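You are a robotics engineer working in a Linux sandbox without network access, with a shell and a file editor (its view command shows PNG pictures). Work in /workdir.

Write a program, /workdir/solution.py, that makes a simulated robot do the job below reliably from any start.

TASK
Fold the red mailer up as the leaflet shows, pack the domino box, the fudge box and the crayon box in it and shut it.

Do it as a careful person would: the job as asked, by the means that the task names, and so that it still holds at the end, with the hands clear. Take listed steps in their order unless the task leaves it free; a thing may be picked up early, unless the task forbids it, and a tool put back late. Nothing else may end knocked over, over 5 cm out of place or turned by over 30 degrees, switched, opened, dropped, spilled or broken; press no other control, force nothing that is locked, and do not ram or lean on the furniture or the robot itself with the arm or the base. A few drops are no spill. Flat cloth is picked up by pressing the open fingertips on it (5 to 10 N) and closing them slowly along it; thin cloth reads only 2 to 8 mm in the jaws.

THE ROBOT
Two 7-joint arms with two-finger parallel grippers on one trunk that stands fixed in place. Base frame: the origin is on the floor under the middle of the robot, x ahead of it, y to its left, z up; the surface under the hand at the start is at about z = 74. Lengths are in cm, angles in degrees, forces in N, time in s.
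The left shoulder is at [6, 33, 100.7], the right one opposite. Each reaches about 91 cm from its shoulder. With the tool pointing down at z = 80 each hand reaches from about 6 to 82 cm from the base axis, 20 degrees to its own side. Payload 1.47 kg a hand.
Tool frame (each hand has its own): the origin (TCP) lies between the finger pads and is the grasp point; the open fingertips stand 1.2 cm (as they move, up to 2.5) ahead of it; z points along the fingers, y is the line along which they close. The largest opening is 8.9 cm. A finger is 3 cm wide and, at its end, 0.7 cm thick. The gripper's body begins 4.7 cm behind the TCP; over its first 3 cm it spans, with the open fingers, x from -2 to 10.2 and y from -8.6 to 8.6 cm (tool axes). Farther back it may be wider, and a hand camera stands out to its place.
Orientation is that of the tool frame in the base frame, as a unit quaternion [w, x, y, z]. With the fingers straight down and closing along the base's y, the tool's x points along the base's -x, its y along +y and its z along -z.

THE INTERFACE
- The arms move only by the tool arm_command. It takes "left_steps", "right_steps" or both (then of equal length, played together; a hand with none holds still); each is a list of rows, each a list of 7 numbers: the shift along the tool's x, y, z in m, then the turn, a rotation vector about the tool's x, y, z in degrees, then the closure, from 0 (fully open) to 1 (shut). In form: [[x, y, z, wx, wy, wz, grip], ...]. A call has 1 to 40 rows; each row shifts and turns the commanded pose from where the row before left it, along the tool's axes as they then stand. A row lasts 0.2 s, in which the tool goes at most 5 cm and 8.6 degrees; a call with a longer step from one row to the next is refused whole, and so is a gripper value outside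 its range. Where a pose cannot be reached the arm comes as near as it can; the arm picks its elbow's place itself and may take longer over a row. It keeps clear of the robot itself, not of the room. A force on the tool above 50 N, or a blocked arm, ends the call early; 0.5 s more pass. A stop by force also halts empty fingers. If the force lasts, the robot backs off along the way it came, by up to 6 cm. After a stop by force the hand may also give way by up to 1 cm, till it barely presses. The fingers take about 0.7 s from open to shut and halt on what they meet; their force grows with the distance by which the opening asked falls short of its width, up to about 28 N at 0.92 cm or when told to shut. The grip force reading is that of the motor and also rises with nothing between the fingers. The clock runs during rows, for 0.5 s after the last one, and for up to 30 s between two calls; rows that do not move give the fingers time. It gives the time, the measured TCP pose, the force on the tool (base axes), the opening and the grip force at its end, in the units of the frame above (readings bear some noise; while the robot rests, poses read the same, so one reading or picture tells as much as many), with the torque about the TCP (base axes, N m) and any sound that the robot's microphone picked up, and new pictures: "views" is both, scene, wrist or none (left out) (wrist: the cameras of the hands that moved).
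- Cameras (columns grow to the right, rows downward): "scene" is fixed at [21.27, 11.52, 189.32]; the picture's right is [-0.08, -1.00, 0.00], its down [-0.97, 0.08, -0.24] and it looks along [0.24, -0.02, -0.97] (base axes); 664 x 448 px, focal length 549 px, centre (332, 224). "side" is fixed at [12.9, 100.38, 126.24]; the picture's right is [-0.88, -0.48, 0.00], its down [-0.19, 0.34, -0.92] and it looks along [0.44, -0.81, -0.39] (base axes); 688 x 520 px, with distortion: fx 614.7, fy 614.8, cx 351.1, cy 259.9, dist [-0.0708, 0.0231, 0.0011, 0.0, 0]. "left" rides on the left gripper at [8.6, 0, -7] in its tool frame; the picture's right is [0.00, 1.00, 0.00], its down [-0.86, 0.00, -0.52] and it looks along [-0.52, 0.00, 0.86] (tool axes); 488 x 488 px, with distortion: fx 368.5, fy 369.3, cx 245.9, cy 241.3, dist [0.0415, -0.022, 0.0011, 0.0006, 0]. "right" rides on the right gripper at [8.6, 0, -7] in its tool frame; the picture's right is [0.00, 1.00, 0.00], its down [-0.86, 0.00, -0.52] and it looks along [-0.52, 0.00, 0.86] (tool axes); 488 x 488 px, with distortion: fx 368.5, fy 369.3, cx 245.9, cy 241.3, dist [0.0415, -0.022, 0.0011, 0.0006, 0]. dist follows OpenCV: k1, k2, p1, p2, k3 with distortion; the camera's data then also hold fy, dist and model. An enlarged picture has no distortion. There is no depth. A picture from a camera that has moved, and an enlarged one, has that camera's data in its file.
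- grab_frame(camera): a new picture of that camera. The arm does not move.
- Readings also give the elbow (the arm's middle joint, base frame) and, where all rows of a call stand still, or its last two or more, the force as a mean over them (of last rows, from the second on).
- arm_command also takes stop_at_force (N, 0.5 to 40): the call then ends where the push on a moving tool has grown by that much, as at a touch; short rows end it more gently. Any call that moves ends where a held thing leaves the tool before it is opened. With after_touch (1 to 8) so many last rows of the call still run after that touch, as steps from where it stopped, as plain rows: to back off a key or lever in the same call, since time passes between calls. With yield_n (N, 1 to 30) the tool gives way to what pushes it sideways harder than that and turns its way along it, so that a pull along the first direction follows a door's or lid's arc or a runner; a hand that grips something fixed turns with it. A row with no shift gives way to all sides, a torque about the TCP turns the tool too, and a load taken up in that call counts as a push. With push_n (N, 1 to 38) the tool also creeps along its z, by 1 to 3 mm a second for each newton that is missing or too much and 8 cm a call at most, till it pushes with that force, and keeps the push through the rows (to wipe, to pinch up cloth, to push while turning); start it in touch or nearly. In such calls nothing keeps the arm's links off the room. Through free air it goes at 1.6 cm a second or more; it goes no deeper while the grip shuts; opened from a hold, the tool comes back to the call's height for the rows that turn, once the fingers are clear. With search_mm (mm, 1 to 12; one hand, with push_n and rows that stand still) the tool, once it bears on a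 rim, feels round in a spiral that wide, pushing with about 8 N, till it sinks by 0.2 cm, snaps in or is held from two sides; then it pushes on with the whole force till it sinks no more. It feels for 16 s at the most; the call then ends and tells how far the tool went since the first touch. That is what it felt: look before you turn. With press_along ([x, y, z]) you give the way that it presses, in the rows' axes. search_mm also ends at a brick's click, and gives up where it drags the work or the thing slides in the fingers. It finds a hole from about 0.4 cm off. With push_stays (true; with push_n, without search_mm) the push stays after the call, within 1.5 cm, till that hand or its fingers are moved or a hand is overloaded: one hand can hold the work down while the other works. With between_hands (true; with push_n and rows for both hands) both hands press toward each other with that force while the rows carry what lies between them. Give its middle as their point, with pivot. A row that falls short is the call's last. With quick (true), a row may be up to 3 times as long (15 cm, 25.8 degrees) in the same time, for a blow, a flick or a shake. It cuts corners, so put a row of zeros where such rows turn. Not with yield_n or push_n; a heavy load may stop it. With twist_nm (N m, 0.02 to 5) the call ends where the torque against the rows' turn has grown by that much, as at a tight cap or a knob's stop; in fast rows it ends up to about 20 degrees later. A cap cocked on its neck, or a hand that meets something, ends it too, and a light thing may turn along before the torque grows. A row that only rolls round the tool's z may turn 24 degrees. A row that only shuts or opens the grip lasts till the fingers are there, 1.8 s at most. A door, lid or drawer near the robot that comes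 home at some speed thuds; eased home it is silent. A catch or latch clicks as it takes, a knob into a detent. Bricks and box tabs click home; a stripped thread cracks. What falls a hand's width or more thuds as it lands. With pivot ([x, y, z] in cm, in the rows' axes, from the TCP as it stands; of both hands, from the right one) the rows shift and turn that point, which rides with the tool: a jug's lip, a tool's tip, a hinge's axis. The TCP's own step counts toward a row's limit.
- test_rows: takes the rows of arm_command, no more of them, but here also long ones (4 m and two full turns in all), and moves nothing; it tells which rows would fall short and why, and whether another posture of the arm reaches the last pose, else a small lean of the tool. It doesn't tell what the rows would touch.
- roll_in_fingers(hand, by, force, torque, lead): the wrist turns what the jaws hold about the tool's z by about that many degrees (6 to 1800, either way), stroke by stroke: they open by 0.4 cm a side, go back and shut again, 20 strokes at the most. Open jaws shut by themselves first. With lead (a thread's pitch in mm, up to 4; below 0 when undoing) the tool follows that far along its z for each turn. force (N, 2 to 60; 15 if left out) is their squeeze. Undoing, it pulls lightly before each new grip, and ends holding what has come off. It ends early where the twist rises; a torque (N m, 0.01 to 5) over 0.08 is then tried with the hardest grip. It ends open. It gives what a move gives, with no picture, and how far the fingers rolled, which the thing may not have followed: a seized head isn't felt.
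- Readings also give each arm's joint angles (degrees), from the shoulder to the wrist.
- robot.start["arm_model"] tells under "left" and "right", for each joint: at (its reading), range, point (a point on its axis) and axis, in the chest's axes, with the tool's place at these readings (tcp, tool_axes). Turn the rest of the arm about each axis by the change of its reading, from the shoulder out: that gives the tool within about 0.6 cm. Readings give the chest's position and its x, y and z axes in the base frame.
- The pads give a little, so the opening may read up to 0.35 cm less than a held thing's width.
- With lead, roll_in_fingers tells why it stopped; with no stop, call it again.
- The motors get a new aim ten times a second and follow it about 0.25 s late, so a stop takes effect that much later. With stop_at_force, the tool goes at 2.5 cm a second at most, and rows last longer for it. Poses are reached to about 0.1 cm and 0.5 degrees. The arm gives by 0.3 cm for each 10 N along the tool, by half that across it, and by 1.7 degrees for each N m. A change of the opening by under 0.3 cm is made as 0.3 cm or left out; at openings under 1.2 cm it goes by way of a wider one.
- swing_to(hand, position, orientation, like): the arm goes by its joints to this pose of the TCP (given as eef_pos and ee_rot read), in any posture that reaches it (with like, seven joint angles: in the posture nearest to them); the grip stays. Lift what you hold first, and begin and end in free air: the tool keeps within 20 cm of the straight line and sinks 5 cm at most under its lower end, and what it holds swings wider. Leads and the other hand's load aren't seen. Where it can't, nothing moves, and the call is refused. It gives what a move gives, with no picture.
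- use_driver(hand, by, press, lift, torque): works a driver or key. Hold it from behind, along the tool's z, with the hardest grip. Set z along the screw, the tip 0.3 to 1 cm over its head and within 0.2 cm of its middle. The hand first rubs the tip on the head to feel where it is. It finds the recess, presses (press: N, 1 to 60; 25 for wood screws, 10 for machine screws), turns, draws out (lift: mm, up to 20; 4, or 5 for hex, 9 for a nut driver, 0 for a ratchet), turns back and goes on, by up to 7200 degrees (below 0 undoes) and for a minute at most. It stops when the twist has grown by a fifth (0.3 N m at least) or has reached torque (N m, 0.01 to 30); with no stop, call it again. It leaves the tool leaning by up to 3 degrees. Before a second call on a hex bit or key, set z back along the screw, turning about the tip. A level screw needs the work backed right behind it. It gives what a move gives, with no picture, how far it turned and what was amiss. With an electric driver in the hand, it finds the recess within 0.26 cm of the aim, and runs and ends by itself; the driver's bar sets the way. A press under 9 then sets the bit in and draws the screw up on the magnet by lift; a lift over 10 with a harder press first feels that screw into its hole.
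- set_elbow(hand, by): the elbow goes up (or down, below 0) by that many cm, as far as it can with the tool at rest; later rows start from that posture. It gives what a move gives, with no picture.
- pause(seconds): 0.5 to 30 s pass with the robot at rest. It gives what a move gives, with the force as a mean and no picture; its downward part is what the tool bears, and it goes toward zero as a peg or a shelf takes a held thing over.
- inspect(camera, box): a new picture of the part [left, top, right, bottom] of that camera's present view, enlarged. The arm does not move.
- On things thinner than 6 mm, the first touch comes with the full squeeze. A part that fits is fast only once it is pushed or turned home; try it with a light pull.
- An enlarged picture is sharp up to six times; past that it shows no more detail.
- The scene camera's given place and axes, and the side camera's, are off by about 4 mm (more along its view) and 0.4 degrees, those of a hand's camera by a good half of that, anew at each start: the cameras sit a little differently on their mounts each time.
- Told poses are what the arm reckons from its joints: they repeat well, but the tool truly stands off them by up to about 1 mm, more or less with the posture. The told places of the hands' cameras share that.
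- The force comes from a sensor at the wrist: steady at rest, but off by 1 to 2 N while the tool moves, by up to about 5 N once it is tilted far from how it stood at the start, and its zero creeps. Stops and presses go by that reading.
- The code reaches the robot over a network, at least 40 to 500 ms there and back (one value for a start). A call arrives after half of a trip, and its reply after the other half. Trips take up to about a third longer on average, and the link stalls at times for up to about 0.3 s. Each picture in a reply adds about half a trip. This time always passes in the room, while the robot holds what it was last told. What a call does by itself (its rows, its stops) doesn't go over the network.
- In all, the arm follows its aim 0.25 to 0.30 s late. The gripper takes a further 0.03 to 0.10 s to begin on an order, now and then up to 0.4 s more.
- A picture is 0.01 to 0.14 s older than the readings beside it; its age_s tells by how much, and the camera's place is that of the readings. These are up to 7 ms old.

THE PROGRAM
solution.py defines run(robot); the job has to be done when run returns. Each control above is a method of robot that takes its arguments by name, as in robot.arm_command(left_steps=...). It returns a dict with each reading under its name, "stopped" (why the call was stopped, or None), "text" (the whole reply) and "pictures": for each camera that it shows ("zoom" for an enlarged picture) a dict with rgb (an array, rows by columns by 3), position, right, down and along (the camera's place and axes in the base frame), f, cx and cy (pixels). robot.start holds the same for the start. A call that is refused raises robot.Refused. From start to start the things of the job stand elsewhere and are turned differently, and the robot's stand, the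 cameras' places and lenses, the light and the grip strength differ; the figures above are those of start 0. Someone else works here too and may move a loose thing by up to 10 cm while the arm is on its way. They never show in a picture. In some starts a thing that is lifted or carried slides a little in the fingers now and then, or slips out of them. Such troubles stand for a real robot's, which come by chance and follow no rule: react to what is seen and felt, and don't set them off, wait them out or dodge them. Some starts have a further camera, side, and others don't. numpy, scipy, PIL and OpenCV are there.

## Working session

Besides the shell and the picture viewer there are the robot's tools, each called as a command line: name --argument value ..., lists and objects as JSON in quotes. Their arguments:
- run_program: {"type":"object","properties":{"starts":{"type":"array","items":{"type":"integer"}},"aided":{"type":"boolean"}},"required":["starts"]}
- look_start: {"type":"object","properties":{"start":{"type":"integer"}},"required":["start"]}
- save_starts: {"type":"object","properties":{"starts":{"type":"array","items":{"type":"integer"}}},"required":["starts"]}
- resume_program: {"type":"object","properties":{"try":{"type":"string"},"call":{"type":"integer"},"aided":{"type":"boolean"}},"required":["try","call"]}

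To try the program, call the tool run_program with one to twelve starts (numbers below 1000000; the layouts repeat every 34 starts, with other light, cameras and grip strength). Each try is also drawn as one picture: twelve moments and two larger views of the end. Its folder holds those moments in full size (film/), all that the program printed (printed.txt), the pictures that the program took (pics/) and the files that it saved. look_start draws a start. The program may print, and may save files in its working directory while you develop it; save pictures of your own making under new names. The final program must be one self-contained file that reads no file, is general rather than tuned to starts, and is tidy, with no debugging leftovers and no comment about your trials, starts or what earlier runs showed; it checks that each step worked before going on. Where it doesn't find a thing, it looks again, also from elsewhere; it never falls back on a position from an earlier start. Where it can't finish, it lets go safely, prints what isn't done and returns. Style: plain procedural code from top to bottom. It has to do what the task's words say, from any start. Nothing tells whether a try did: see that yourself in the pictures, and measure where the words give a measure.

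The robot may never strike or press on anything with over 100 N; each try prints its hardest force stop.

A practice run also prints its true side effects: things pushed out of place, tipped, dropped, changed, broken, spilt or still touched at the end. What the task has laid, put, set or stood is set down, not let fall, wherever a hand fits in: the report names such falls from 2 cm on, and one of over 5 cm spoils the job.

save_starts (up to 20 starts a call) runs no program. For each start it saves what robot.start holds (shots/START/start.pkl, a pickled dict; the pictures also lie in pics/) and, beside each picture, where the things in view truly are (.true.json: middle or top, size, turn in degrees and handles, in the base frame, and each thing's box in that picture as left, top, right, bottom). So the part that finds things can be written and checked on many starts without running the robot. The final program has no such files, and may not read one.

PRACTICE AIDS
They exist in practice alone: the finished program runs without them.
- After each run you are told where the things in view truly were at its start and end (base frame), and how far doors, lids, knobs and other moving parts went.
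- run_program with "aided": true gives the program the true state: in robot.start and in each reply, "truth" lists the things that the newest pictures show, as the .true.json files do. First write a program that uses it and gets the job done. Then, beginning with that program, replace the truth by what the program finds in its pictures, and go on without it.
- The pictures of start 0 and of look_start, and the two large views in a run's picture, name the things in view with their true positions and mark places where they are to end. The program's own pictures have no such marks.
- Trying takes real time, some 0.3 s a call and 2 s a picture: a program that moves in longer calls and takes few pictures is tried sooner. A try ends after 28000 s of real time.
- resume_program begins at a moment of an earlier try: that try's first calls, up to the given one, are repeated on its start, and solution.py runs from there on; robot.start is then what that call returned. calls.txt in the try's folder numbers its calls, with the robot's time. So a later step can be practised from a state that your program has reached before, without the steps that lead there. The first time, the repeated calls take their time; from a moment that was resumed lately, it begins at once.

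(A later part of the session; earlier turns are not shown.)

View /workdir/tmp/m.png

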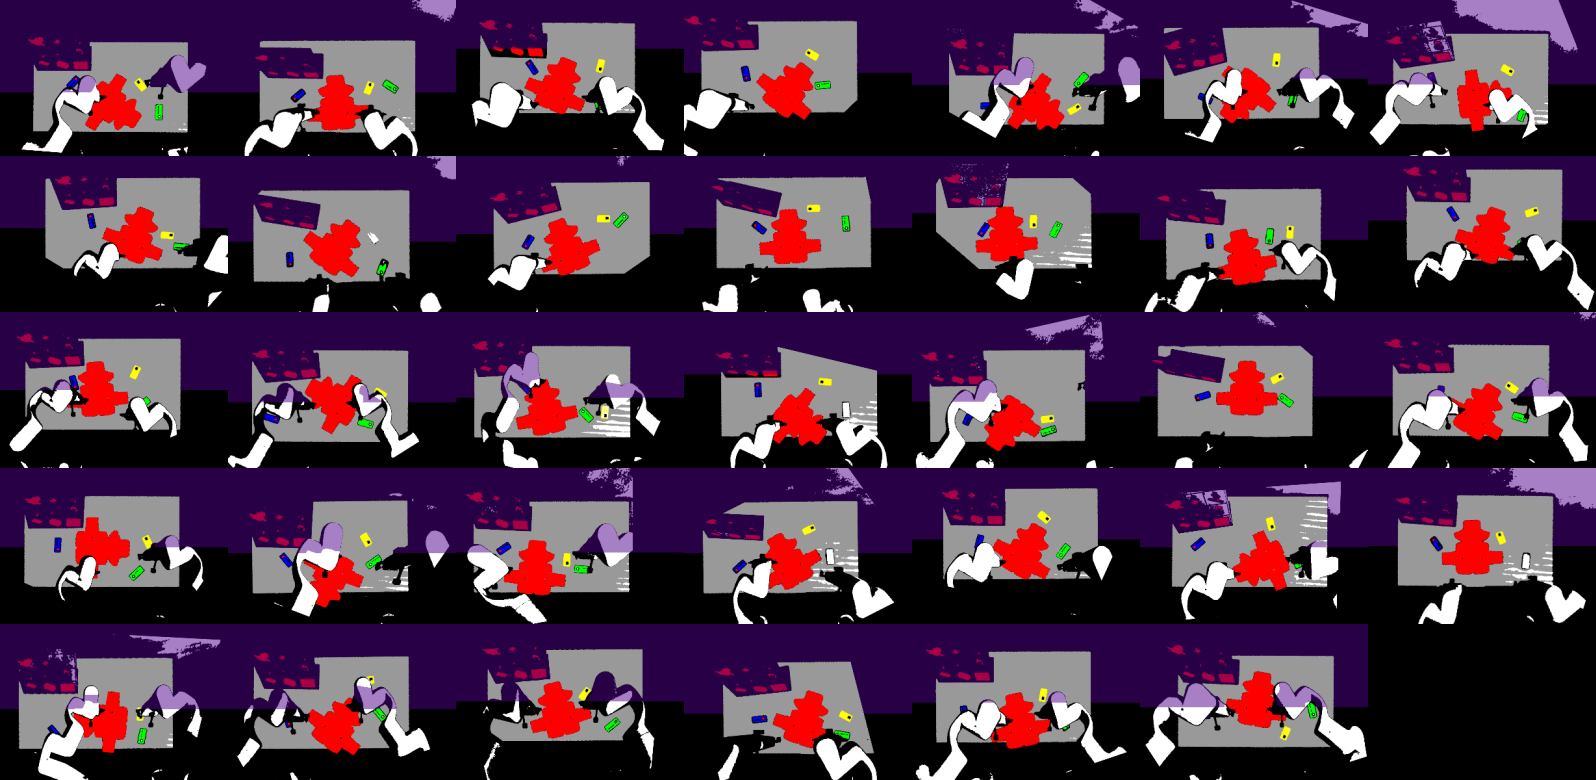

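```bash
cd /workdir && ls && ls src dev && cat src/1_model.py
```

```text
__pycache__
dev
pics
runs
shots
solution.py
src
start0
tmp
dev:
b.sh
chk.py
e1.py
e2.py
e3.py
e4.py
e5_wings.py
e6_pack.py
geo.py
kin.py
lay.py
lib0.py
lib1.py
model.py
mont.py
outl.py
overview.py
rect.py
steps.py
steps_aided_v1.py
table.py
vtest.py

src:
1_model.py
2_motion.py
3_vision.py
"""Fold the red mailer, pack the domino, fudge and crayon boxes in it and shut it.

Lengths are in cm, angles in degrees. A "place" is (x, y, yaw) of a frame on the table. The
mailer's frame lies under the middle of its floor, x to its right side, y toward its lid.
A hand's "pose" is (x, y, z, lean, pitch, roll, gap) of the point between its fingertips in the
frame job.place, mirrored for the left hand, so that x always counts toward the hand's own side.
Lean tips the gripper's body toward +x and pitch toward +y. The hand's camera is on the +y side
at roll 0, on the -x side at 90 and on the -y side at 180.
"""
import itertools
import re
from types import SimpleNamespace

import cv2
import numpy as np
from scipy.optimize import least_squares
from scipy.spatial.transform import Rotation

LEFT, RIGHT = -1, 1
SIDE = {LEFT: "left", RIGHT: "right"}
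POSE_FIELDS = ("x", "y", "z", "lean", "pitch", "roll", "gap")
TABLE_Z = 74.0
FULL_GAP = 8.88
FACING = -90.0  # yaw of the mailer with its front wall toward the robot
UPRIGHT_ELBOW = [-21, -14, -9, 123, -2, 70, -110]

# The table is mapped from above, MAP_SCALE pixels to the cm, rows along x, columns along y.
MAP_CORNER = np.array([5.0, -85.0])
MAP_SHAPE = (240, 350)
MAP_SCALE = 2

BOXES = {"domino box": (11.5, 5.2, "green"),
         "fudge box": (10.5, 4.4, "blue"),
         "crayon box": (9.5, 5.0, "yellow")}
BOX_HEIGHT = 1.6

# The mailer, measured to the middle of the card.
CARD = 0.3
HALF_WIDTH, HALF_DEPTH = 8.32, 5.15
FRONT_HEIGHT, LID_HINGE_Z, LID_LENGTH, SIDE_LENGTH = 7.28, 7.47, 9.95, 15.3
EAR = [(8, 5.45), (12.25, 5.45), (12.68, 5.87), (12.68, 10.65), (10.2, 12.1), (8.15, 12.2)]
WING = [(7.2, 12.67), (8.2, 12.8), (9.24, 13.1), (10.2, 13.6), (11.3, 14.4), (12.54, 15.65),
        (13.55, 16.95), (13.55, 19.5), (7.2, 21.77)]
TUCK = [(6.72, 22.42), (6.7, 26.9), (6.55, 27.7), (6.12, 28.38), (5.4, 28.9), (4.4, 29.1)]

job = SimpleNamespace()


# ---------------------------------------------------------------- geometry

def cos(angle):
    return np.cos(np.radians(angle))


def sin(angle):
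    return np.sin(np.radians(angle))


def bearing(vector):
    return np.degrees(np.arctan2(vector[1], vector[0]))


def wrapped(angle, near=0.0):
    """The same angle, within half a turn of `near`."""
    return near + (angle - near + 180) % 360 - 180


def yaw_matrix(yaw):
    return np.array([[cos(yaw), -sin(yaw), 0], [sin(yaw), cos(yaw), 0], [0, 0, 1]])


def to_base(points, place):
    """Points of a frame on the table, with or without z, in the robot's base frame."""
    n = np.shape(points)[-1]
    return points @ yaw_matrix(place[2])[:n, :n].T + [place[0], place[1], TABLE_Z][:n]


def from_base(points, place):
    n = np.shape(points)[-1]
    return np.subtract(points, [place[0], place[1], TABLE_Z][:n]) @ yaw_matrix(place[2])[:n, :n]


def rectangle(x0, x1, y0, y1):
    return np.array([(x0, y0), (x1, y0), (x1, y1), (x0, y1)], float)


def along_edges(polygon, step=2.0):
    corners = np.array(polygon, float)
    return np.vstack([np.linspace(a, b, int(np.linalg.norm(b - a) / step) + 1, endpoint=False)
                      for a, b in zip(corners, np.roll(corners, -1, axis=0))])


def prism(polygon, z0, z1):
    return np.array([(x, y, z) for z in (z0, z1) for x, y in polygon])


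def mailer_panels():
    """name: (panel it hangs on, a point of the crease, the crease's axis, outline when flat)"""
    def symmetric(half):
        return half + [(-x, y) for x, y in reversed(half)]

    panels = {"floor": (None, (0, 0), (1, 0), symmetric([(8.32, -5.15), (8.32, 5.15)])),
              "front": ("floor", (0, -5.15), (-1, 0), symmetric([(8, -5.15), (8, -12.43)])),
              "back": ("floor", (0, 5.15), (1, 0), symmetric([(8, 5.15), (8, 12.47)])),
              "lid": ("back", (0, 12.47), (1, 0), symmetric([(7.2, 12.47), (7.2, 22.42)])),
              "tuck": ("lid", (0, 22.42), (1, 0), symmetric(TUCK))}
    for sign, side in SIDE.items():
        flaps = [("front ear", "front", [(x, -y) for x, y in EAR]),
                 ("back ear", "back", EAR),
                 ("wing", "lid", WING),
                 ("outer", "floor", rectangle(8.32, 15.62, -5.3, 5.3)),
                 ("top", f"{side} outer", rectangle(15.62, 16.31, -4.9, 4.9)),
                 ("inner", f"{side} top",
                  [(16.31, -4.87), (23.33, -4.55), (23.33, 4.55), (16.31, 4.87)])]
        for name, parent, outline in flaps:
            panels[f"{side} {name}"] = (parent, (sign * outline[0][0], 0), (0, -sign),
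                                        [(sign * x, y) for x, y in outline])
    return panels


PANELS = mailer_panels()
BLANK = [np.array(panel[3]) for panel in PANELS.values()]


def mailer_solids(place, folds):
    """The corners of every panel in the base frame, with the creases at the given angles."""
    frames = {None: (np.eye(3), np.array([0, 0, CARD / 2]))}
    solids = []
    for name, (parent, point, axis, outline) in PANELS.items():
        turn, shift = frames[parent]
        fold = cv2.Rodrigues(np.append(axis, 0) * np.radians(folds.get(name, 0)))[0]
        point = np.append(point, 0)
        turn, shift = frames[name] = turn @ fold, shift + turn @ (point - fold @ point)
        solids.append(to_base(prism(outline, -CARD / 2, CARD / 2) @ turn.T + shift, place))
    return solids


def box_outline(name, margin=0.0):
    half_length, half_width = BOXES[name][0] / 2 + margin, BOXES[name][1] / 2 + margin
    return rectangle(-half_length, half_length, -half_width, half_width)


def require(condition, trouble):
    if not condition:
        raise RuntimeError(trouble)
```

```bash
cd /workdir && cat src/2_motion.py && cat src/3_vision.py
```

```text
# ---------------------------------------------------------------- moving the hands

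def pose(x, y, z, lean=0, pitch=0, roll=90, gap=0):
    return np.array([x, y, z, lean, pitch, roll, gap], float)


def changed(old, **fields):
    return np.array([fields.get(name, value) for name, value in zip(POSE_FIELDS, old)], float)


def shifted(old, **fields):
    return old + [fields.get(name, 0) for name in POSE_FIELDS]


def mirrored(hand, own):
    return own * [hand, 1, 1, hand, 1, hand, 1]


def tool_axes(at):
    tilt = Rotation.from_euler("XYZ", [-at[4], at[3], at[5]], degrees=True).as_matrix()
    return tilt[:, [1, 0, 2]] * [1, 1, -1]


def tool_angles(axes, roll_near):
    """Lean, pitch and roll of a tool with these axes."""
    x, y, z = Rotation.from_matrix(axes[:, [1, 0, 2]] * [1, 1, -1]).as_euler("XYZ", degrees=True)
    return y, -x, wrapped(z, roll_near)


def tip_length(gap):
    """How far the fingertips stand ahead of the TCP: they swing on an arc as they close."""
    return 5.5 * sin(98.55 - 48.7 * gap / FULL_GAP) - 2.99


def with_jaws(at, gap):
    """The pose that results when only the jaws move."""
    tips = at[:3] + tool_axes(at)[:, 2] * (tip_length(gap) - tip_length(at[6]))
    return pose(*tips, *at[3:6], gap)


def tcp_of(hand, at, place):
    at = mirrored(hand, at)
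    axes = yaw_matrix(place[2]) @ tool_axes(at)
    return to_base(at[:3], place) - axes[:, 2] * tip_length(at[6]), axes


def pose_of(hand, position, axes, gap):
    tips = from_base(position + axes[:, 2] * tip_length(gap), job.place)
    angles = tool_angles(yaw_matrix(-job.place[2]) @ axes, job.roll[hand] - job.place[2])
    return mirrored(hand, pose(*tips, *angles, gap))


def reading(hand, name):
    return job.reply[f"{SIDE[hand]}_{name}"]


def measured_tcp(hand):
    return (np.array(reading(hand, "eef_pos"), float),
            Rotation.from_quat(np.roll(reading(hand, "ee_rot"), -1)).as_matrix())


def measured(hand):
    return pose_of(hand, *measured_tcp(hand), reading(hand, "finger_gap"))


def aimed(hand):
    return pose_of(hand, *job.aim[hand], job.gap[hand])


def shoulder(hand):
    return np.array([6.0, -33.0 * hand, 100.7])


def spare_reach(hand, at, place):
    """How much farther the arm could stretch with the hand at this pose."""
    position, axes = tcp_of(hand, at, place)
    arm = position - shoulder(hand)
    along = arm @ axes[:, 2]
    across = np.linalg.norm(arm - along * axes[:, 2])
    return 64.3 - np.hypot(along - 25.5, across - 7.6)


def row_to(hand, at, place):
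    """The row of arm_command that takes the hand's aim to this pose."""
    (old_position, old_axes), (position, axes) = job.aim[hand], tcp_of(hand, at, place)
    job.aim[hand], job.gap[hand], job.roll[hand] = (position, axes), at[6], hand * at[5] + place[2]
    turn = Rotation.from_matrix(old_axes.T @ axes).as_rotvec(degrees=True)
    closure = np.clip(1 - at[6] / FULL_GAP, 0, 1)
    return np.r_[(position - old_position) @ old_axes / 100, turn, closure].tolist()


def move_hands(hands, stations, step=3.0, touch=None):
    """Go through stations of (place, a pose for each hand) in rows of at most `step` cm.

    With `touch` (N) the move ends where it meets that force, and then returns True.
    """
    path = [np.concatenate([job.place] + [aimed(hand) for hand in hands])]
    for station in stations:
        goal = np.concatenate(station)
        frame, poses = (goal - path[-1])[:3], (goal - path[-1])[3:].reshape(-1, 7)
        way = (np.linalg.norm(poses[:, :3], axis=1).max() + np.linalg.norm(frame[:2])
               + 0.3 * abs(frame[2]))
        turn = np.abs(poses[:, 3:6]).sum(axis=1).max() + abs(frame[2])
        path.extend(np.linspace(path[-1], goal, int(max(way / step, turn / 8)) + 2)[1:])
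    path = path[1:]
    options = {"stop_at_force": touch} if touch else {}
    restarts = 0
    while path:
        rows = {f"{SIDE[hand]}_steps": [row_to(hand, point[3 + 7 * i:10 + 7 * i], point[:3])
                                        for point in path[:40]] for i, hand in enumerate(hands)}
        job.reply = job.robot.arm_command(**rows, **options)
        text = job.reply["text"]
        job.clicks += len(re.findall(r"heard:.*click", text))
        cut = re.search(r"(?:stopped in|out of reach.*?) rows? (\d+)", text)
        done = int(cut.group(1)) if cut else min(40, len(path))
        last = path[done - 1]
        job.place = last[:3]
        if cut or job.reply["stopped"]:
            for i, hand in enumerate(hands):
                job.aim[hand], job.roll[hand] = measured_tcp(hand), hand * last[8 + 7 * i] + last[2]
            if touch and "as much as was asked" in text:
                return True
            restarts += 1
            require("left the tool" in text and restarts < 4,
                    job.reply["stopped"] or "a pose is out of the arm's reach")
            done -= 1
        path = path[done:]
    return False


def move(hand, *poses, step=3.0, touch=None):
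    return move_hands([hand], [(job.place, at) for at in poses], step, touch)


def nudge(hand, step=1.0, **fields):
    move(hand, shifted(aimed(hand), **fields), step=step)


def swing(hand, at, place, like):
    position, axes = tcp_of(hand, changed(at, gap=job.gap[hand]), place)
    job.reply = job.robot.swing_to(
        hand=SIDE[hand], position=position.tolist(), like=list(like),
        orientation=np.roll(Rotation.from_matrix(axes).as_quat(), 1).tolist())
    job.aim[hand], job.roll[hand] = (position, axes), hand * at[5] + place[2]


def settle(hand):
    """Rows are relative, so in free air take out whatever error they have gathered."""
    error = np.abs(measured(hand) - aimed(hand))
    if error[:3].max() > 0.15 or error[3:6].max() > 0.6:
        swing(hand, aimed(hand), job.place, reading(hand, "joint angles"))


def travel(hand, *poses):
    """Move through free air."""
    move(hand, *poses)
    settle(hand)


def park(*hands):
    """Take free hands up and back beside the robot, out of the scene camera's way."""
    for hand in hands:
        if aimed(hand)[2] < 18:
            move(hand, changed(aimed(hand), z=18))
        swing(hand, pose(58, 0, 26), (24, 0, FACING), UPRIGHT_ELBOW)


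def set_jaws(hand, gap):
    """Move the jaws alone and return the opening that they reach."""
    move(hand, with_jaws(aimed(hand), gap))
    return reading(hand, "finger_gap")


def let_go(hand, gap=3.0):
    """Open the jaws and draw the fingers back along their length."""
    set_jaws(hand, gap)
    at = aimed(hand)
    travel(hand, pose(*(at[:3] - 9 * tool_axes(at)[:, 2]), *at[3:]))


# ---------------------------------------------------------------- seeing

def project(picture, points):
    """Pixel positions of base frame points."""
    rays = points - np.array(picture["position"])
    depth = np.maximum(rays @ picture["along"], 1e-3)
    x, y = rays @ picture["right"] / depth, rays @ picture["down"] / depth
    if picture.get("dist") is not None:
        k1, k2, p1, p2, k3 = picture["dist"]
        x, y = np.clip(x, -1, 1), np.clip(y, -1, 1)
        r2 = x * x + y * y
        radial = 1 + r2 * (k1 + r2 * (k2 + r2 * k3))
        x, y = (x * radial + 2 * p1 * x * y + p2 * (r2 + 2 * x * x),
                y * radial + 2 * p2 * x * y + p1 * (r2 + 2 * y * y))
    return np.stack([picture["cx"] + picture["f"] * x - 0.5,
                     picture["cy"] + picture.get("fy", picture["f"]) * y - 0.5], axis=-1)


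def corrected(picture):
    return dict(picture, position=picture["position"] + job.scene_offset)


def scene_picture(around=None, radius=30):
    """The scene camera's whole view, or the part around a place, enlarged."""
    if around is None:
        job.scene = job.robot.grab_frame(camera="scene")["pictures"]["scene"]
        return corrected(job.scene)
    ring = [(radius * cos(angle), 6 + radius * sin(angle)) for angle in range(0, 360, 30)]
    pixels = project(job.scene, to_base(prism(ring, 0, 10), around))
    size = job.scene["rgb"].shape[1::-1]
    box = np.clip([pixels.min(axis=0), pixels.max(axis=0)], 0, size).astype(int).ravel().tolist()
    return corrected(job.robot.inspect(camera="scene", box=box)["pictures"]["zoom"])


def hand_picture(hand):
    return job.robot.grab_frame(camera=SIDE[hand])["pictures"][SIDE[hand]]


def colour_masks(picture):
    """Sort the pixels by their colour relative to the table's wood, which cancels the light."""
    rgb = cv2.GaussianBlur(picture["rgb"].astype(np.float32), (0, 0), 0.9) + 4
    warm, gold = np.log(rgb[..., 0] / rgb[..., 1]), np.log(rgb[..., 1] / rgb[..., 2])
    wood = (warm > 0.05) & (warm < 0.42) & (gold > 0.14) & (gold < 0.6) & (rgb[..., 1] > 60)
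    require(wood.sum() > 500, "the table is not in view")
    warm, gold = warm - np.median(warm[wood]), gold - np.median(gold[wood])
    light = rgb[..., 1] / np.median(rgb[..., 1][wood])
    glare = (light > 1.25) & (rgb[..., 1] > 205)
    return {"table": ((warm > -0.11) & (warm < 0.18) & (gold > -0.14) & (gold < 0.28)
                      & (warm + gold > -0.19) & (light > 0.35) & ~glare),
            "red": (warm > 0.27) & (gold < 0.15),
            "green": (warm < -0.33) & (gold > -0.36),
            "blue": (gold < -0.55) & (warm < -0.3),
            "yellow": (gold > 0.28) & (warm < 0.2),
            "glare": glare}


def map_cells(points):
    """Row and column indices of the table map for base frame points."""
    cells = np.rint((points - MAP_CORNER) * MAP_SCALE).astype(int)
    return tuple(np.clip(cells[..., i], 0, MAP_SHAPE[i] - 1) for i in range(2))


def map_points():
    return np.moveaxis(np.indices(MAP_SHAPE), 0, -1) / MAP_SCALE + MAP_CORNER


def from_above(picture, masks, height=0.0):
    """The picture's masks as maps of the table."""
    points = np.dstack([map_points(), np.full(MAP_SHAPE, TABLE_Z + height)])
    pixels = project(picture, points).clip(-9, 9999).astype(np.float32)
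    return {name: cv2.remap(mask.astype(np.float32), pixels, None, cv2.INTER_LINEAR)
            for name, mask in masks.items()}


def drawn(polygons, place, shape=MAP_SHAPE, corner=MAP_CORNER):
    """A map that is 1 where the polygons lie when their frame is at this place."""
    image = np.zeros(shape, np.float32)
    for polygon in polygons:
        cells = (to_base(polygon, place) - corner)[:, ::-1] * MAP_SCALE
        cv2.fillPoly(image, [np.rint(cells * 16).astype(np.int32)], 1, shift=4)
    return image


def stencil(polygons, yaw, radius):
    return drawn(polygons, (0, 0, yaw), (2 * radius * MAP_SCALE + 1,) * 2, -radius)


def mean_under(image, kernel):
    return cv2.filter2D(image, -1, kernel / kernel.sum(), borderType=cv2.BORDER_CONSTANT)


def distance_from(mask):
    return cv2.distanceTransform(np.uint8(mask < 0.5), cv2.DIST_L2, 5) / MAP_SCALE


def best_place(scores, yaws):
    index, row, column = np.unravel_index(np.argmax(scores), np.shape(scores))
    return scores[index][row, column], np.append(map_points()[row, column], yaws[index])


def outline_pixels(thing, table):
    """Points of the mask's outline that have bare table just outside them."""
    smooth = cv2.GaussianBlur(thing.astype(np.float32), (0, 0), 1.5)
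    contours = cv2.findContours(np.uint8(smooth > 0.5), cv2.RETR_LIST, cv2.CHAIN_APPROX_NONE)[0]
    points = np.vstack([c[::3, 0] for c in contours if len(c) > 40] + [np.zeros((0, 2), int)])
    outward = -np.stack(np.gradient(smooth)[::-1], axis=-1)[points[:, 1], points[:, 0]]
    outward /= np.linalg.norm(outward, axis=1, keepdims=True) + 1e-9
    keep = np.ones(len(points), bool)
    for distance, mask in ((-3, thing), (4, table), (7, table)):
        probe = np.rint(points + distance * outward).astype(int)
        probe = probe.clip(0, np.subtract(thing.shape[::-1], 1))
        keep &= mask[probe[:, 1], probe[:, 0]]
    return (points + 0.5 * outward)[keep]


def outside_by(picture, pixels, solids):
    """How far each pixel lies outside the joint silhouette of some convex prisms, in pixels."""
    distances = []
    for solid in solids:
        corners = project(picture, solid)
        hull = corners[cv2.convexHull(corners.astype(np.float32), returnPoints=False)[:, 0]]
        edges = np.roll(hull, -1, axis=0) - hull
        normals = edges[:, ::-1] * [1, -1] / (np.linalg.norm(edges, axis=1, keepdims=True) + 1e-9)
        normals = np.vstack([normals, np.eye(2), -np.eye(2)]).T
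        distances.append((pixels @ normals - (hull @ normals).max(axis=0)).max(axis=1))
    return np.min(distances, axis=0)


def fit_outline(picture, pixels, solids_at, guess, leeway):
    """Adjust a model's values until its silhouette runs along the outline pixels.

    Returns the values, the length of outline that agrees with them and its share of the whole.
    """
    values = guess = np.array(guess, float)
    if len(pixels) < 10:
        return values, 0.0, 0.0
    depth = (np.append(guess[:2], TABLE_Z) - picture["position"]) @ picture["along"]
    pixel_size = depth / picture["f"]

    def misfit(trial):
        return np.append(outside_by(picture, pixels, solids_at(trial)) * pixel_size,
                         0.1 * (trial - guess) / leeway)

    for tolerance in (0.8, 0.25, 0.1):
        values = least_squares(misfit, values, loss="cauchy", f_scale=tolerance, x_scale=leeway,
                               ftol=1e-3, max_nfev=15).x
    agrees = np.abs(misfit(values)[:len(pixels)]) < 0.35
    return values, agrees.sum() * 3 * pixel_size, agrees.mean()


def fit_mailer(picture, guess, creases=()):
    """The mailer's place and the angles of the named creases, or None if it isn't there."""
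    masks = colour_masks(picture)
    values, length, share = fit_outline(
        picture, outline_pixels(masks["red"], masks["table"]),
        lambda trial: mailer_solids(trial[:3], {**job.folds, **dict(zip(creases, trial[3:]))}),
        [*guess, *(job.folds.get(name, 0) for name in creases)],
        np.array([1, 1, 4] + [20] * len(creases), float))
    return values if length > 15 and share > 0.6 else None


def track_mailer(*creases):
    """Bring job.place and the named creases up to date; tell whether the mailer looks as meant."""
    values = fit_mailer(scene_picture(job.place, 25), job.place, creases)
    if values is not None:
        job.place = values[:3]
        job.folds.update(zip(creases, values[3:]))
    return values is not None


def calibrate_scene_camera(limit):
    """With the mailer held at job.place, take out the scene camera's mounting error."""
    values = fit_mailer(scene_picture(job.place), job.place)
    if values is None or np.linalg.norm(values[:2] - job.place[:2]) > limit:
        return False
    job.scene_offset = job.scene_offset + np.append(job.place[:2] - values[:2], 0)
    return True


def find_mailer(picture):
    """Search the whole table for the mailer as it is folded now."""
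    maps = from_above(picture, colour_masks(picture))
    plan = [cv2.convexHull(solid[:, :2].astype(np.float32))[:, 0]
            for solid in mailer_solids((0, 0, 0), job.folds)]
    yaws = np.arange(-270, 90, 6)
    scores = np.array([mean_under(maps["red"] - maps["table"], stencil(plan, yaw, 30))
                       for yaw in yaws])
    for _ in range(4):
        guess = best_place(scores, yaws)[1]
        place = fit_mailer(scene_picture(guess), guess)
        if place is not None:
            return place
        scores[np.abs(wrapped(yaws - guess[2])) < 25] = -1
    return None


def find_boxes(picture, names):
    """The places of those of the named boxes that lie on the table in this picture."""
    masks = colour_masks(picture)
    maps = from_above(picture, dict(masks, solid=~masks["table"] & ~masks["red"]), BOX_HEIGHT / 2)
    yaws = np.arange(0, 180, 10)
    scores = {}
    for name, (_, _, colour) in BOXES.items():
        rivals = sum(maps[box[2]] for box in BOXES.values()) - maps[colour]
        face = np.maximum(maps[colour], np.maximum(0.75 * maps["glare"], 0.55 * maps["solid"]))
        ground = (maps["table"] + maps["red"] + rivals).clip(0, 1)
        scores[name] = []
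        for yaw in yaws:
            inner, edge, outer = (stencil([box_outline(name, margin)], yaw, 9)
                                  for margin in (-0.3, 0.3, 1.5))
            on_table = mean_under(maps["table"], outer - edge) > 0.25
            scores[name].append(mean_under(face, inner) * mean_under(ground, outer - edge)
                                * on_table)
    found = {}
    vacant = np.ones(MAP_SHAPE)
    while scores:
        best = {name: best_place(np.array(score) * vacant, yaws) for name, score in scores.items()}
        name = max(best, key=lambda candidate: best[candidate][0])
        score, guess = best[name]
        del scores[name]
        if score > 0.42:
            vacant *= 1 - drawn([box_outline(name, 1.5)], guess)
            found[name] = guess
    pixels = outline_pixels(~masks["table"] & ~masks["red"], masks["table"])
    return {name: fit_box(picture, pixels, name, found[name]) for name in names if name in found}


def fit_box(picture, pixels, name, guess):
    def solids_at(place):
        return [to_base(prism(box_outline(name), 0, BOX_HEIGHT), place)]

    near = outside_by(picture, pixels, [to_base(prism(box_outline(name, 1), 0, BOX_HEIGHT), guess)])
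    place, length, _ = fit_outline(picture, pixels[near < 0], solids_at, guess, np.array([1, 1, 9]))
    return place if length > 12 else guess


def find_table_edge(table):
    """The x of the table's near edge, from the columns of the map where it can be seen."""
    solid = cv2.morphologyEx(table, cv2.MORPH_OPEN, np.ones((8, 4), np.uint8)) > 0.5
    starts = solid.argmax(axis=0)[solid.any(axis=0)] / MAP_SCALE + MAP_CORNER[0]
    require(len(starts), "the table's edge is not in view")
    alike = np.abs(starts[:, None] - starts) < 1.1
    return starts[alike[alike.sum(axis=1).argmax()]].mean() - 0.5 / MAP_SCALE


def survey(names):
    """Look over the table with the hands parked: the mailer, the named boxes and free room."""
    for _ in range(3):
        picture = scene_picture()
        mailer = find_mailer(picture)
        if mailer is not None:
            break
    require(mailer is not None, "the mailer can't be found")
    boxes = find_boxes(picture, names)
    table = from_above(picture, colour_masks(picture))["table"]
    edge = find_table_edge(table)
    flat = drawn(BLANK, mailer) * (not job.folds) + sum(drawn([box_outline(name)], place)
                                                        for name, place in boxes.items())
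    unknown = np.uint8((table < 0.5) & (distance_from(flat) > 1.2))
    unknown = cv2.morphologyEx(unknown, cv2.MORPH_OPEN, np.ones((7, 7), np.uint8))
    return SimpleNamespace(
        mailer=mailer, boxes=boxes, edge=edge, room=distance_from(unknown),
        clearance=distance_from(unknown * (map_points()[..., 0] > edge + 30)))
```

```bash
cd /workdir && cat dev/steps.py
```

```text
HOME=[25,0,25,0,0,90,0]
def home():
    o=S['o'].copy();yaw=S['yaw'];set_frame(46,0,-90)
    for h in (-1,1): sw(h,HOME,like=[21,-14,-9,123,-2,70,-77])
    set_frame(o[0],o[1],yaw)
def low(q):
    R=ori(q); return 1.45*abs(R[2,0])+(q[6]/2+.55)*abs(R[2,1])
def hold(h,q,depth=.5):
    z=.3+low(q)
    go({h:[with_(q,z=z+3),with_(q,z=z+.6)]}); go({h:with_(q,z=z-depth)},v=.4)
def on_front(a,r,x=3.5,gap=0,hinge=(-5.15,.15)):
    return [x,hinge[0]-r*cs(a),hinge[1]+r*sn(a),0,a-90,90,gap]
def scoop(a,d=1.6,gap=6):
    p=min(40,90-a)
    E=np.array([-5.15-7.28*cs(a)-.15*sn(a),.15+7.28*sn(a)-.15*cs(a)])
    y,z=E+d*np.array([sn(p),-cs(p)])+gap/2*np.array([cs(p),sn(p)])
    return np.array([3.5,y,z,0,-p,90,gap])
def raise_front():
    q=scoop(0)
    go({1:[q+[0,-2.5,8,0,0,0,0]],-1:[3,-1,8,40,0,0,0]})
    hold(-1,[3,-1,0,40,0,0,0])
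    go({1:[q+[0,-2.5,-.4,0,0,0,0],q+[0,0,-.4,0,0,0,0]]},v=1.5);st('under',j=1)
    for a in (5,10,20,30,45,60):
        go({1:[scoop(a)]},v=.6);st(a,[1])
    go({1:[scoop(60,5.2)]},v=1);st('in',[1])
    go({1:[on_front(60,2,gap=3),on_front(60,2)]},v=.7);st('grip')
def prebend_back():
    go({-1:up(-1,2)},v=1)
    hold(-1,[4,7,0,45,10,0,0]);st('hold')
    P=lambda b:on_front(60+b*.7,2,hinge=(5.15-10.3*cs(b),.15+10.3*sn(b)))
    for b in (10,20,35,50,65):
        go({1:[P(b-5),P(b)]},v=1);st(b)
    go({1:[P(b) for b in (60,50,40,30)]},v=1);st(30)
    go({-1:cur(-1)+[0,0,2,0,0,0,0]});go({-1:[22,15,10,45,10,0,0]})
    go({1:[P(b) for b in (20,10,0)]},v=1);st(0)
def overfold_front():
    go({1:[on_front(a,2) for a in range(65,136,5)]});st(135,[1],j=1)
    go({1:[on_front(a,2) for a in range(130,84,-5)]});st(85,[1])
def release_front():
    go({1:on_front(80,2)});go({1:on_front(80,2,gap=2.5)});go({1:on_front(80,10,gap=2.5)});st('rel',[1])
def behind_lid(b,x=3.5):
    d=3.1*max(0,cs(b))+1.6*sn(b)+.5*max(0,-cs(b))
    return np.array([x,5.15+20*cs(b)+d*sn(b),.15+20*sn(b)-d*cs(b),55,0,0,0])
def raise_back():
    hold(-1,[15,0,0,40,0,0,0],.7);st('hold')
    release_front()
    go({1:[[16,0,16,30,0,45,0],behind_lid(14,16)+[0,1,8,0,0,0,0]]})
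    go({1:[behind_lid(14,10),behind_lid(14)]},v=2);st('under',j=1)
    go({1:[behind_lid(b) for b in range(16,143,2)]},v=1.5);st(142);snap();st('',[])
    go({1:[behind_lid(b) for b in range(140,47,-4)]},v=1.5);st(45)
    go({1:behind_lid(48,18)})
HOLD=np.array([2.2,-5.32,5,45,-2,90,0])
def grip_front(h):
    go({h:[[18,0,20,45,0,90,6],[7,-6.5,11,45,0,90,6],with_(HOLD,y=-6.5,gap=6)]})
    go({h:with_(HOLD,gap=1.5)},v=.3);go({h:HOLD})
    go({h:up(h,-.3)});st('down')
def front_ear(h):
    P=lambda x,y,z=4:[x,y,z,30,0,90,0]
    go({h:[P(18,-8,12),P(12.8,-7.8)]})
    go({h:[P(x,y) for x,y in((12.8,-6),(12.2,-4.2),(10.8,-2.3),(9,-1.4),(7.2,-1.8),(5.8,-2.9),(5.5,-3.7))]},v=.7);st('fe',[h])
    go({h:[P(5.8,-2.9),P(7.2,-1.8),P(9,-1.4),P(12,-2)]},v=.5);st('rel')
def back_ear(h,upright=0):
    P=lambda x,y,z=3:[x,y,z,65,0,90,0]
    go({h:[P(18,0,6),P(17,8.7,4),P(12.2,8.7,3.5)]});st('pre',[h],j=1)
    go({h:[P(12.1,6,3.5),P(11.5,4.2,3.5),P(10.1,2.3),P(8.3,1.6),P(6.5,1.8)]},v=.7);st('mid',[h])
    for q in(((5.1,2.9),(4.8,3.8)) if upright else((4.8,3,2.3),(4.2,4.1,2))):
        go({h:P(*q)},v=.7);st(q,[h])
    go({h:[P(5,2.9,2.5),P(6.5,1.8),P(8.3,1.6),P(13,2,4)]},v=.5);st('rel')
def rolled(q,a,px=-8.32):
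    dx,dz=q[0]-px,q[2]-.15
    e=Rot.from_matrix(rot('y',-a)@ori(q)@R0.T).as_euler('XYZ',degrees=True)
    return np.array([px+dx*cs(a)-dz*sn(a),q[1],.15+dx*sn(a)+dz*cs(a),e[1],-e[0],q[5]+(e[2]-q[5]+180)%360-180,q[6]])
def prebend_side(h):
    q=cur(h);q1=q+[0,0,.3,0,0,0,0]
    go({h:[rolled(q1,b) for b in range(0,46,5)]});st(45,[h],j=1)
    go({h:[rolled(q1,b) for b in range(40,-1,-5)]+[q]});st(0,[h])
def ear_pose(b,p,gap):
    n,r=4.15,1.7
    y=5.15+r*cs(b)-n*sn(b);z=.15+r*sn(b)+n*cs(b)
    return [8,y+.45*sn(p)-.9*cs(p),z-.45*cs(p)-.9*sn(p),0,-p,180,gap]
def grip_ears(h,b0=60):
    q=np.array(ear_pose(b0,30,4))+[0,.1,.4,0,0,0,0]
    go({h:[[18,0,8,60,0,90,0],[14,-3,14,20,-15,90,0],[11,-3,14,0,-25,180,4],q+[0,-3.5,6,0,0,0,0]]});go({h:q},v=1);st('in',j=1)
    go({h:[with_(q,gap=2),with_(q,gap=1.3)]});go({h:with_(q,gap=0)});st('grip')
    go({h:cur(h)+[0,-1.6,-1.95,0,16,0,0]},v=.2);st('drag')
    for k in range(7):
        if angles().get('B',0)>85.5: break
        go({h:cur(h)+[0,-.15,-.25,0,0,0,0]},v=.1);st(k,[h])
    relax(h);st('relax')
def relax(h,dz=-.2):
    q=now(h);go({h:with_(cur(h),x=q[0],y=q[1],z=q[2]+dz)})
def side_wall(h,y=.3,p=-14):
    E=lambda a:[8.32+15*cs(a)+3.6,y,max(2.4,15*sn(a)-2.35),0,p,180,4.5]
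    C=lambda x,z,g:[x+.6+g/2,y,z,0,p,180,g]
    go({h:[with_(E(0),x=28,z=10),with_(E(0),x=28)]});st('pre',[h],j=1)
    go({h:[E(b) for b in range(15,91,5)]});st(90,[h])
    go({h:[C(8.32-4.8*sn(b)+.15*cs(b),7.8+4.8*cs(b)+.15*sn(b),4.5+b/90) for b in range(10,91,10)]});st('flat',[h])
    P=lambda g,z:[min(8,8.9-g/2),.8,z,0,p,180,g]
    go({h:[C(3.6,6,5.2),C(4,4.2,4.5),P(3.8,2.6),P(3.8,1.7)]},v=.5)
    go({h:P(3.8,.5)},v=.15);fine('crease',h)
    go({h:[P(3.8,3.6),P(1.4,3.6)]},v=.4);go({h:P(.5,3.6)});fine('pinch',h)
    go({h:P(.5,1.6)},v=.15);fine('slide',h)
    go({h:P(.5,now(h)[2])});let_go(h);fine('out',h)
    assert angles()['lr'[h>0]+'T']>75
    T=lambda z:[7.65,0,z,0,p,180,0]
    go({h:[T(10),T(8.5)]});go({h:T(7.25)},v=.15);fine('press',h);go({h:T(10)})
def pinch_side(h):
    q=np.array([8,.3,3.5,0,-14,180,0])
    go({h:[with_(q,z=10,gap=4),with_(q,gap=4)]},v=1.5);go({h:q});go({h:up(h,-.3)});st('pinched')
def let_go(h,gap=3):
    go({h:with_(cur(h),gap=gap)});q=cur(h);go({h:np.r_[q[:3]-9*ori(q)[:,2],q[3:]]})
def wing_path(lean=65):
    Q=lambda x,y,g:[x,y+g/2,11.2,lean,0,90,g]
    a=[Q(7.2+4.6*cs(b)+.55,5.15-4.6*sn(b)+.75*cs(b),5) for b in range(0,91,15)]
    return [Q(18,8,5),Q(12.3,8,5)]+a+[Q(7.75+4.6*cs(b),5.15-4.6*sn(b),.9+4.6*sn(b)) for b in(100,115,130,145,160)]
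def fold_wing(h):
    p=wing_path();go({h:p[:2]});st('behind',[h],j=1)
    go({h:p[2:9]},v=.6);st(90)
    go({h:p[9:]},v=.6);st(160)
    q=with_(p[-1],y=5,gap=0);go({h:q},v=.2);st('shut')
    go({h:p[:7:-1]},v=.4);go({h:with_(p[8],x=18)});st('rel')
FRONT=np.array([2.9,-5.2,4,0,0,-90,0])
def on_tuck(l,t,r=3.4,gap=0):
    return [0,5.15-9.95*sn(l)-r*sn(l+t),7.47+9.95*cs(l)+r*cs(l+t),0,-l-t,90,gap]
def hold_front(h):
    go({h:[[14,-8,16,0,0,cur(h)[5],4],[14,-8,16,0,0,-90,4],with_(FRONT,y=-7,z=13,gap=4),with_(FRONT,z=9.5,gap=4)]});go({h:with_(FRONT,gap=4)},v=1.5)
    go({h:FRONT});go({h:up(h,-.3)});st('front',j=1)
def bend_lid(h):
    def Q(l,t,r=3.4,gap=0): return [3,5.15-9.95*sn(l)-r*sn(l+t),7.47+9.95*cs(l)+r*cs(l+t),25,-l-t,90,gap]
    go({h:[[16,5,28,25,0,90,5],Q(0,0,10,5)]});go({h:Q(0,0,gap=5)},v=1.5);go({h:Q(0,0)});st('tuck',j=1)
    go({h:[Q(-85*u,105*u) for u in np.linspace(0,1,18)]},v=1);st('back');snap()
    go({h:[Q(-85*u,105*u) for u in np.linspace(1,.6,8)]},v=1);st('ret')
    go({h:Q(-51,63,gap=4)});go({h:Q(-51,63,12,4)});st('rel')
def sync(h): sw(h,cur(h),like=S['r'][NAME[h]+'_joint angles'])
def ridge_pose(l,t):
    ridge=np.array([5.15-9.95*sn(l),7.47+9.95*cs(l)]);a=l+t
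    A=ridge+4*np.array([-sn(a),cs(a)])+.15*np.array([cs(a),sn(a)])+[.6*np.clip((105-a)/30,0,1),0]
    B=ridge+4.7*np.array([sn(l),-cs(l)])+.15*np.array([cs(l),sn(l)]) if l>=40 else A+[5,np.interp(l,[0,25],[1.3,0])]
    d=B-A
    return [1,*((A+B)/2+[0,.3]),15,-np.degrees(np.arctan2(d[1],d[0])),90,np.hypot(*d)]
def on_lid(l,r=7,g=6,p=-15):
    return [0,5.15-r*sn(l)+.15*cs(l)-g/2*cs(p),7.47+r*cs(l)+.15*sn(l)+g/2*sn(p),0,p,90,g]
def shut(h):
    B=lambda z:[7.9,-1,z,70,0,0,0]
    go({-h:[[20,-3,14,70,0,0,0],B(10)]});go({-h:B(7.4)},v=.2);st('brace',j=1)
    K=np.array([(-50,52),(-20,60),(0,72),(25,95),(40,116),(50,116),(60,116)])
    go({h:[with_(ridge_pose(*K[0]),x=16),ridge_pose(*K[0])]});st('behind',j=1)
    for a,b in zip(K,K[1:]):
        go({h:[ridge_pose(*k) for k in np.linspace(a,b,5)[1:]]},v=.6);snap();st(b)
    for l in(66,75,85,90,92):
        go({h:on_lid(l,6)},v=.3);st(l)
    go({h:up(h,6)},v=.5);go({-h:up(-h,5)});snap();st('end')
```

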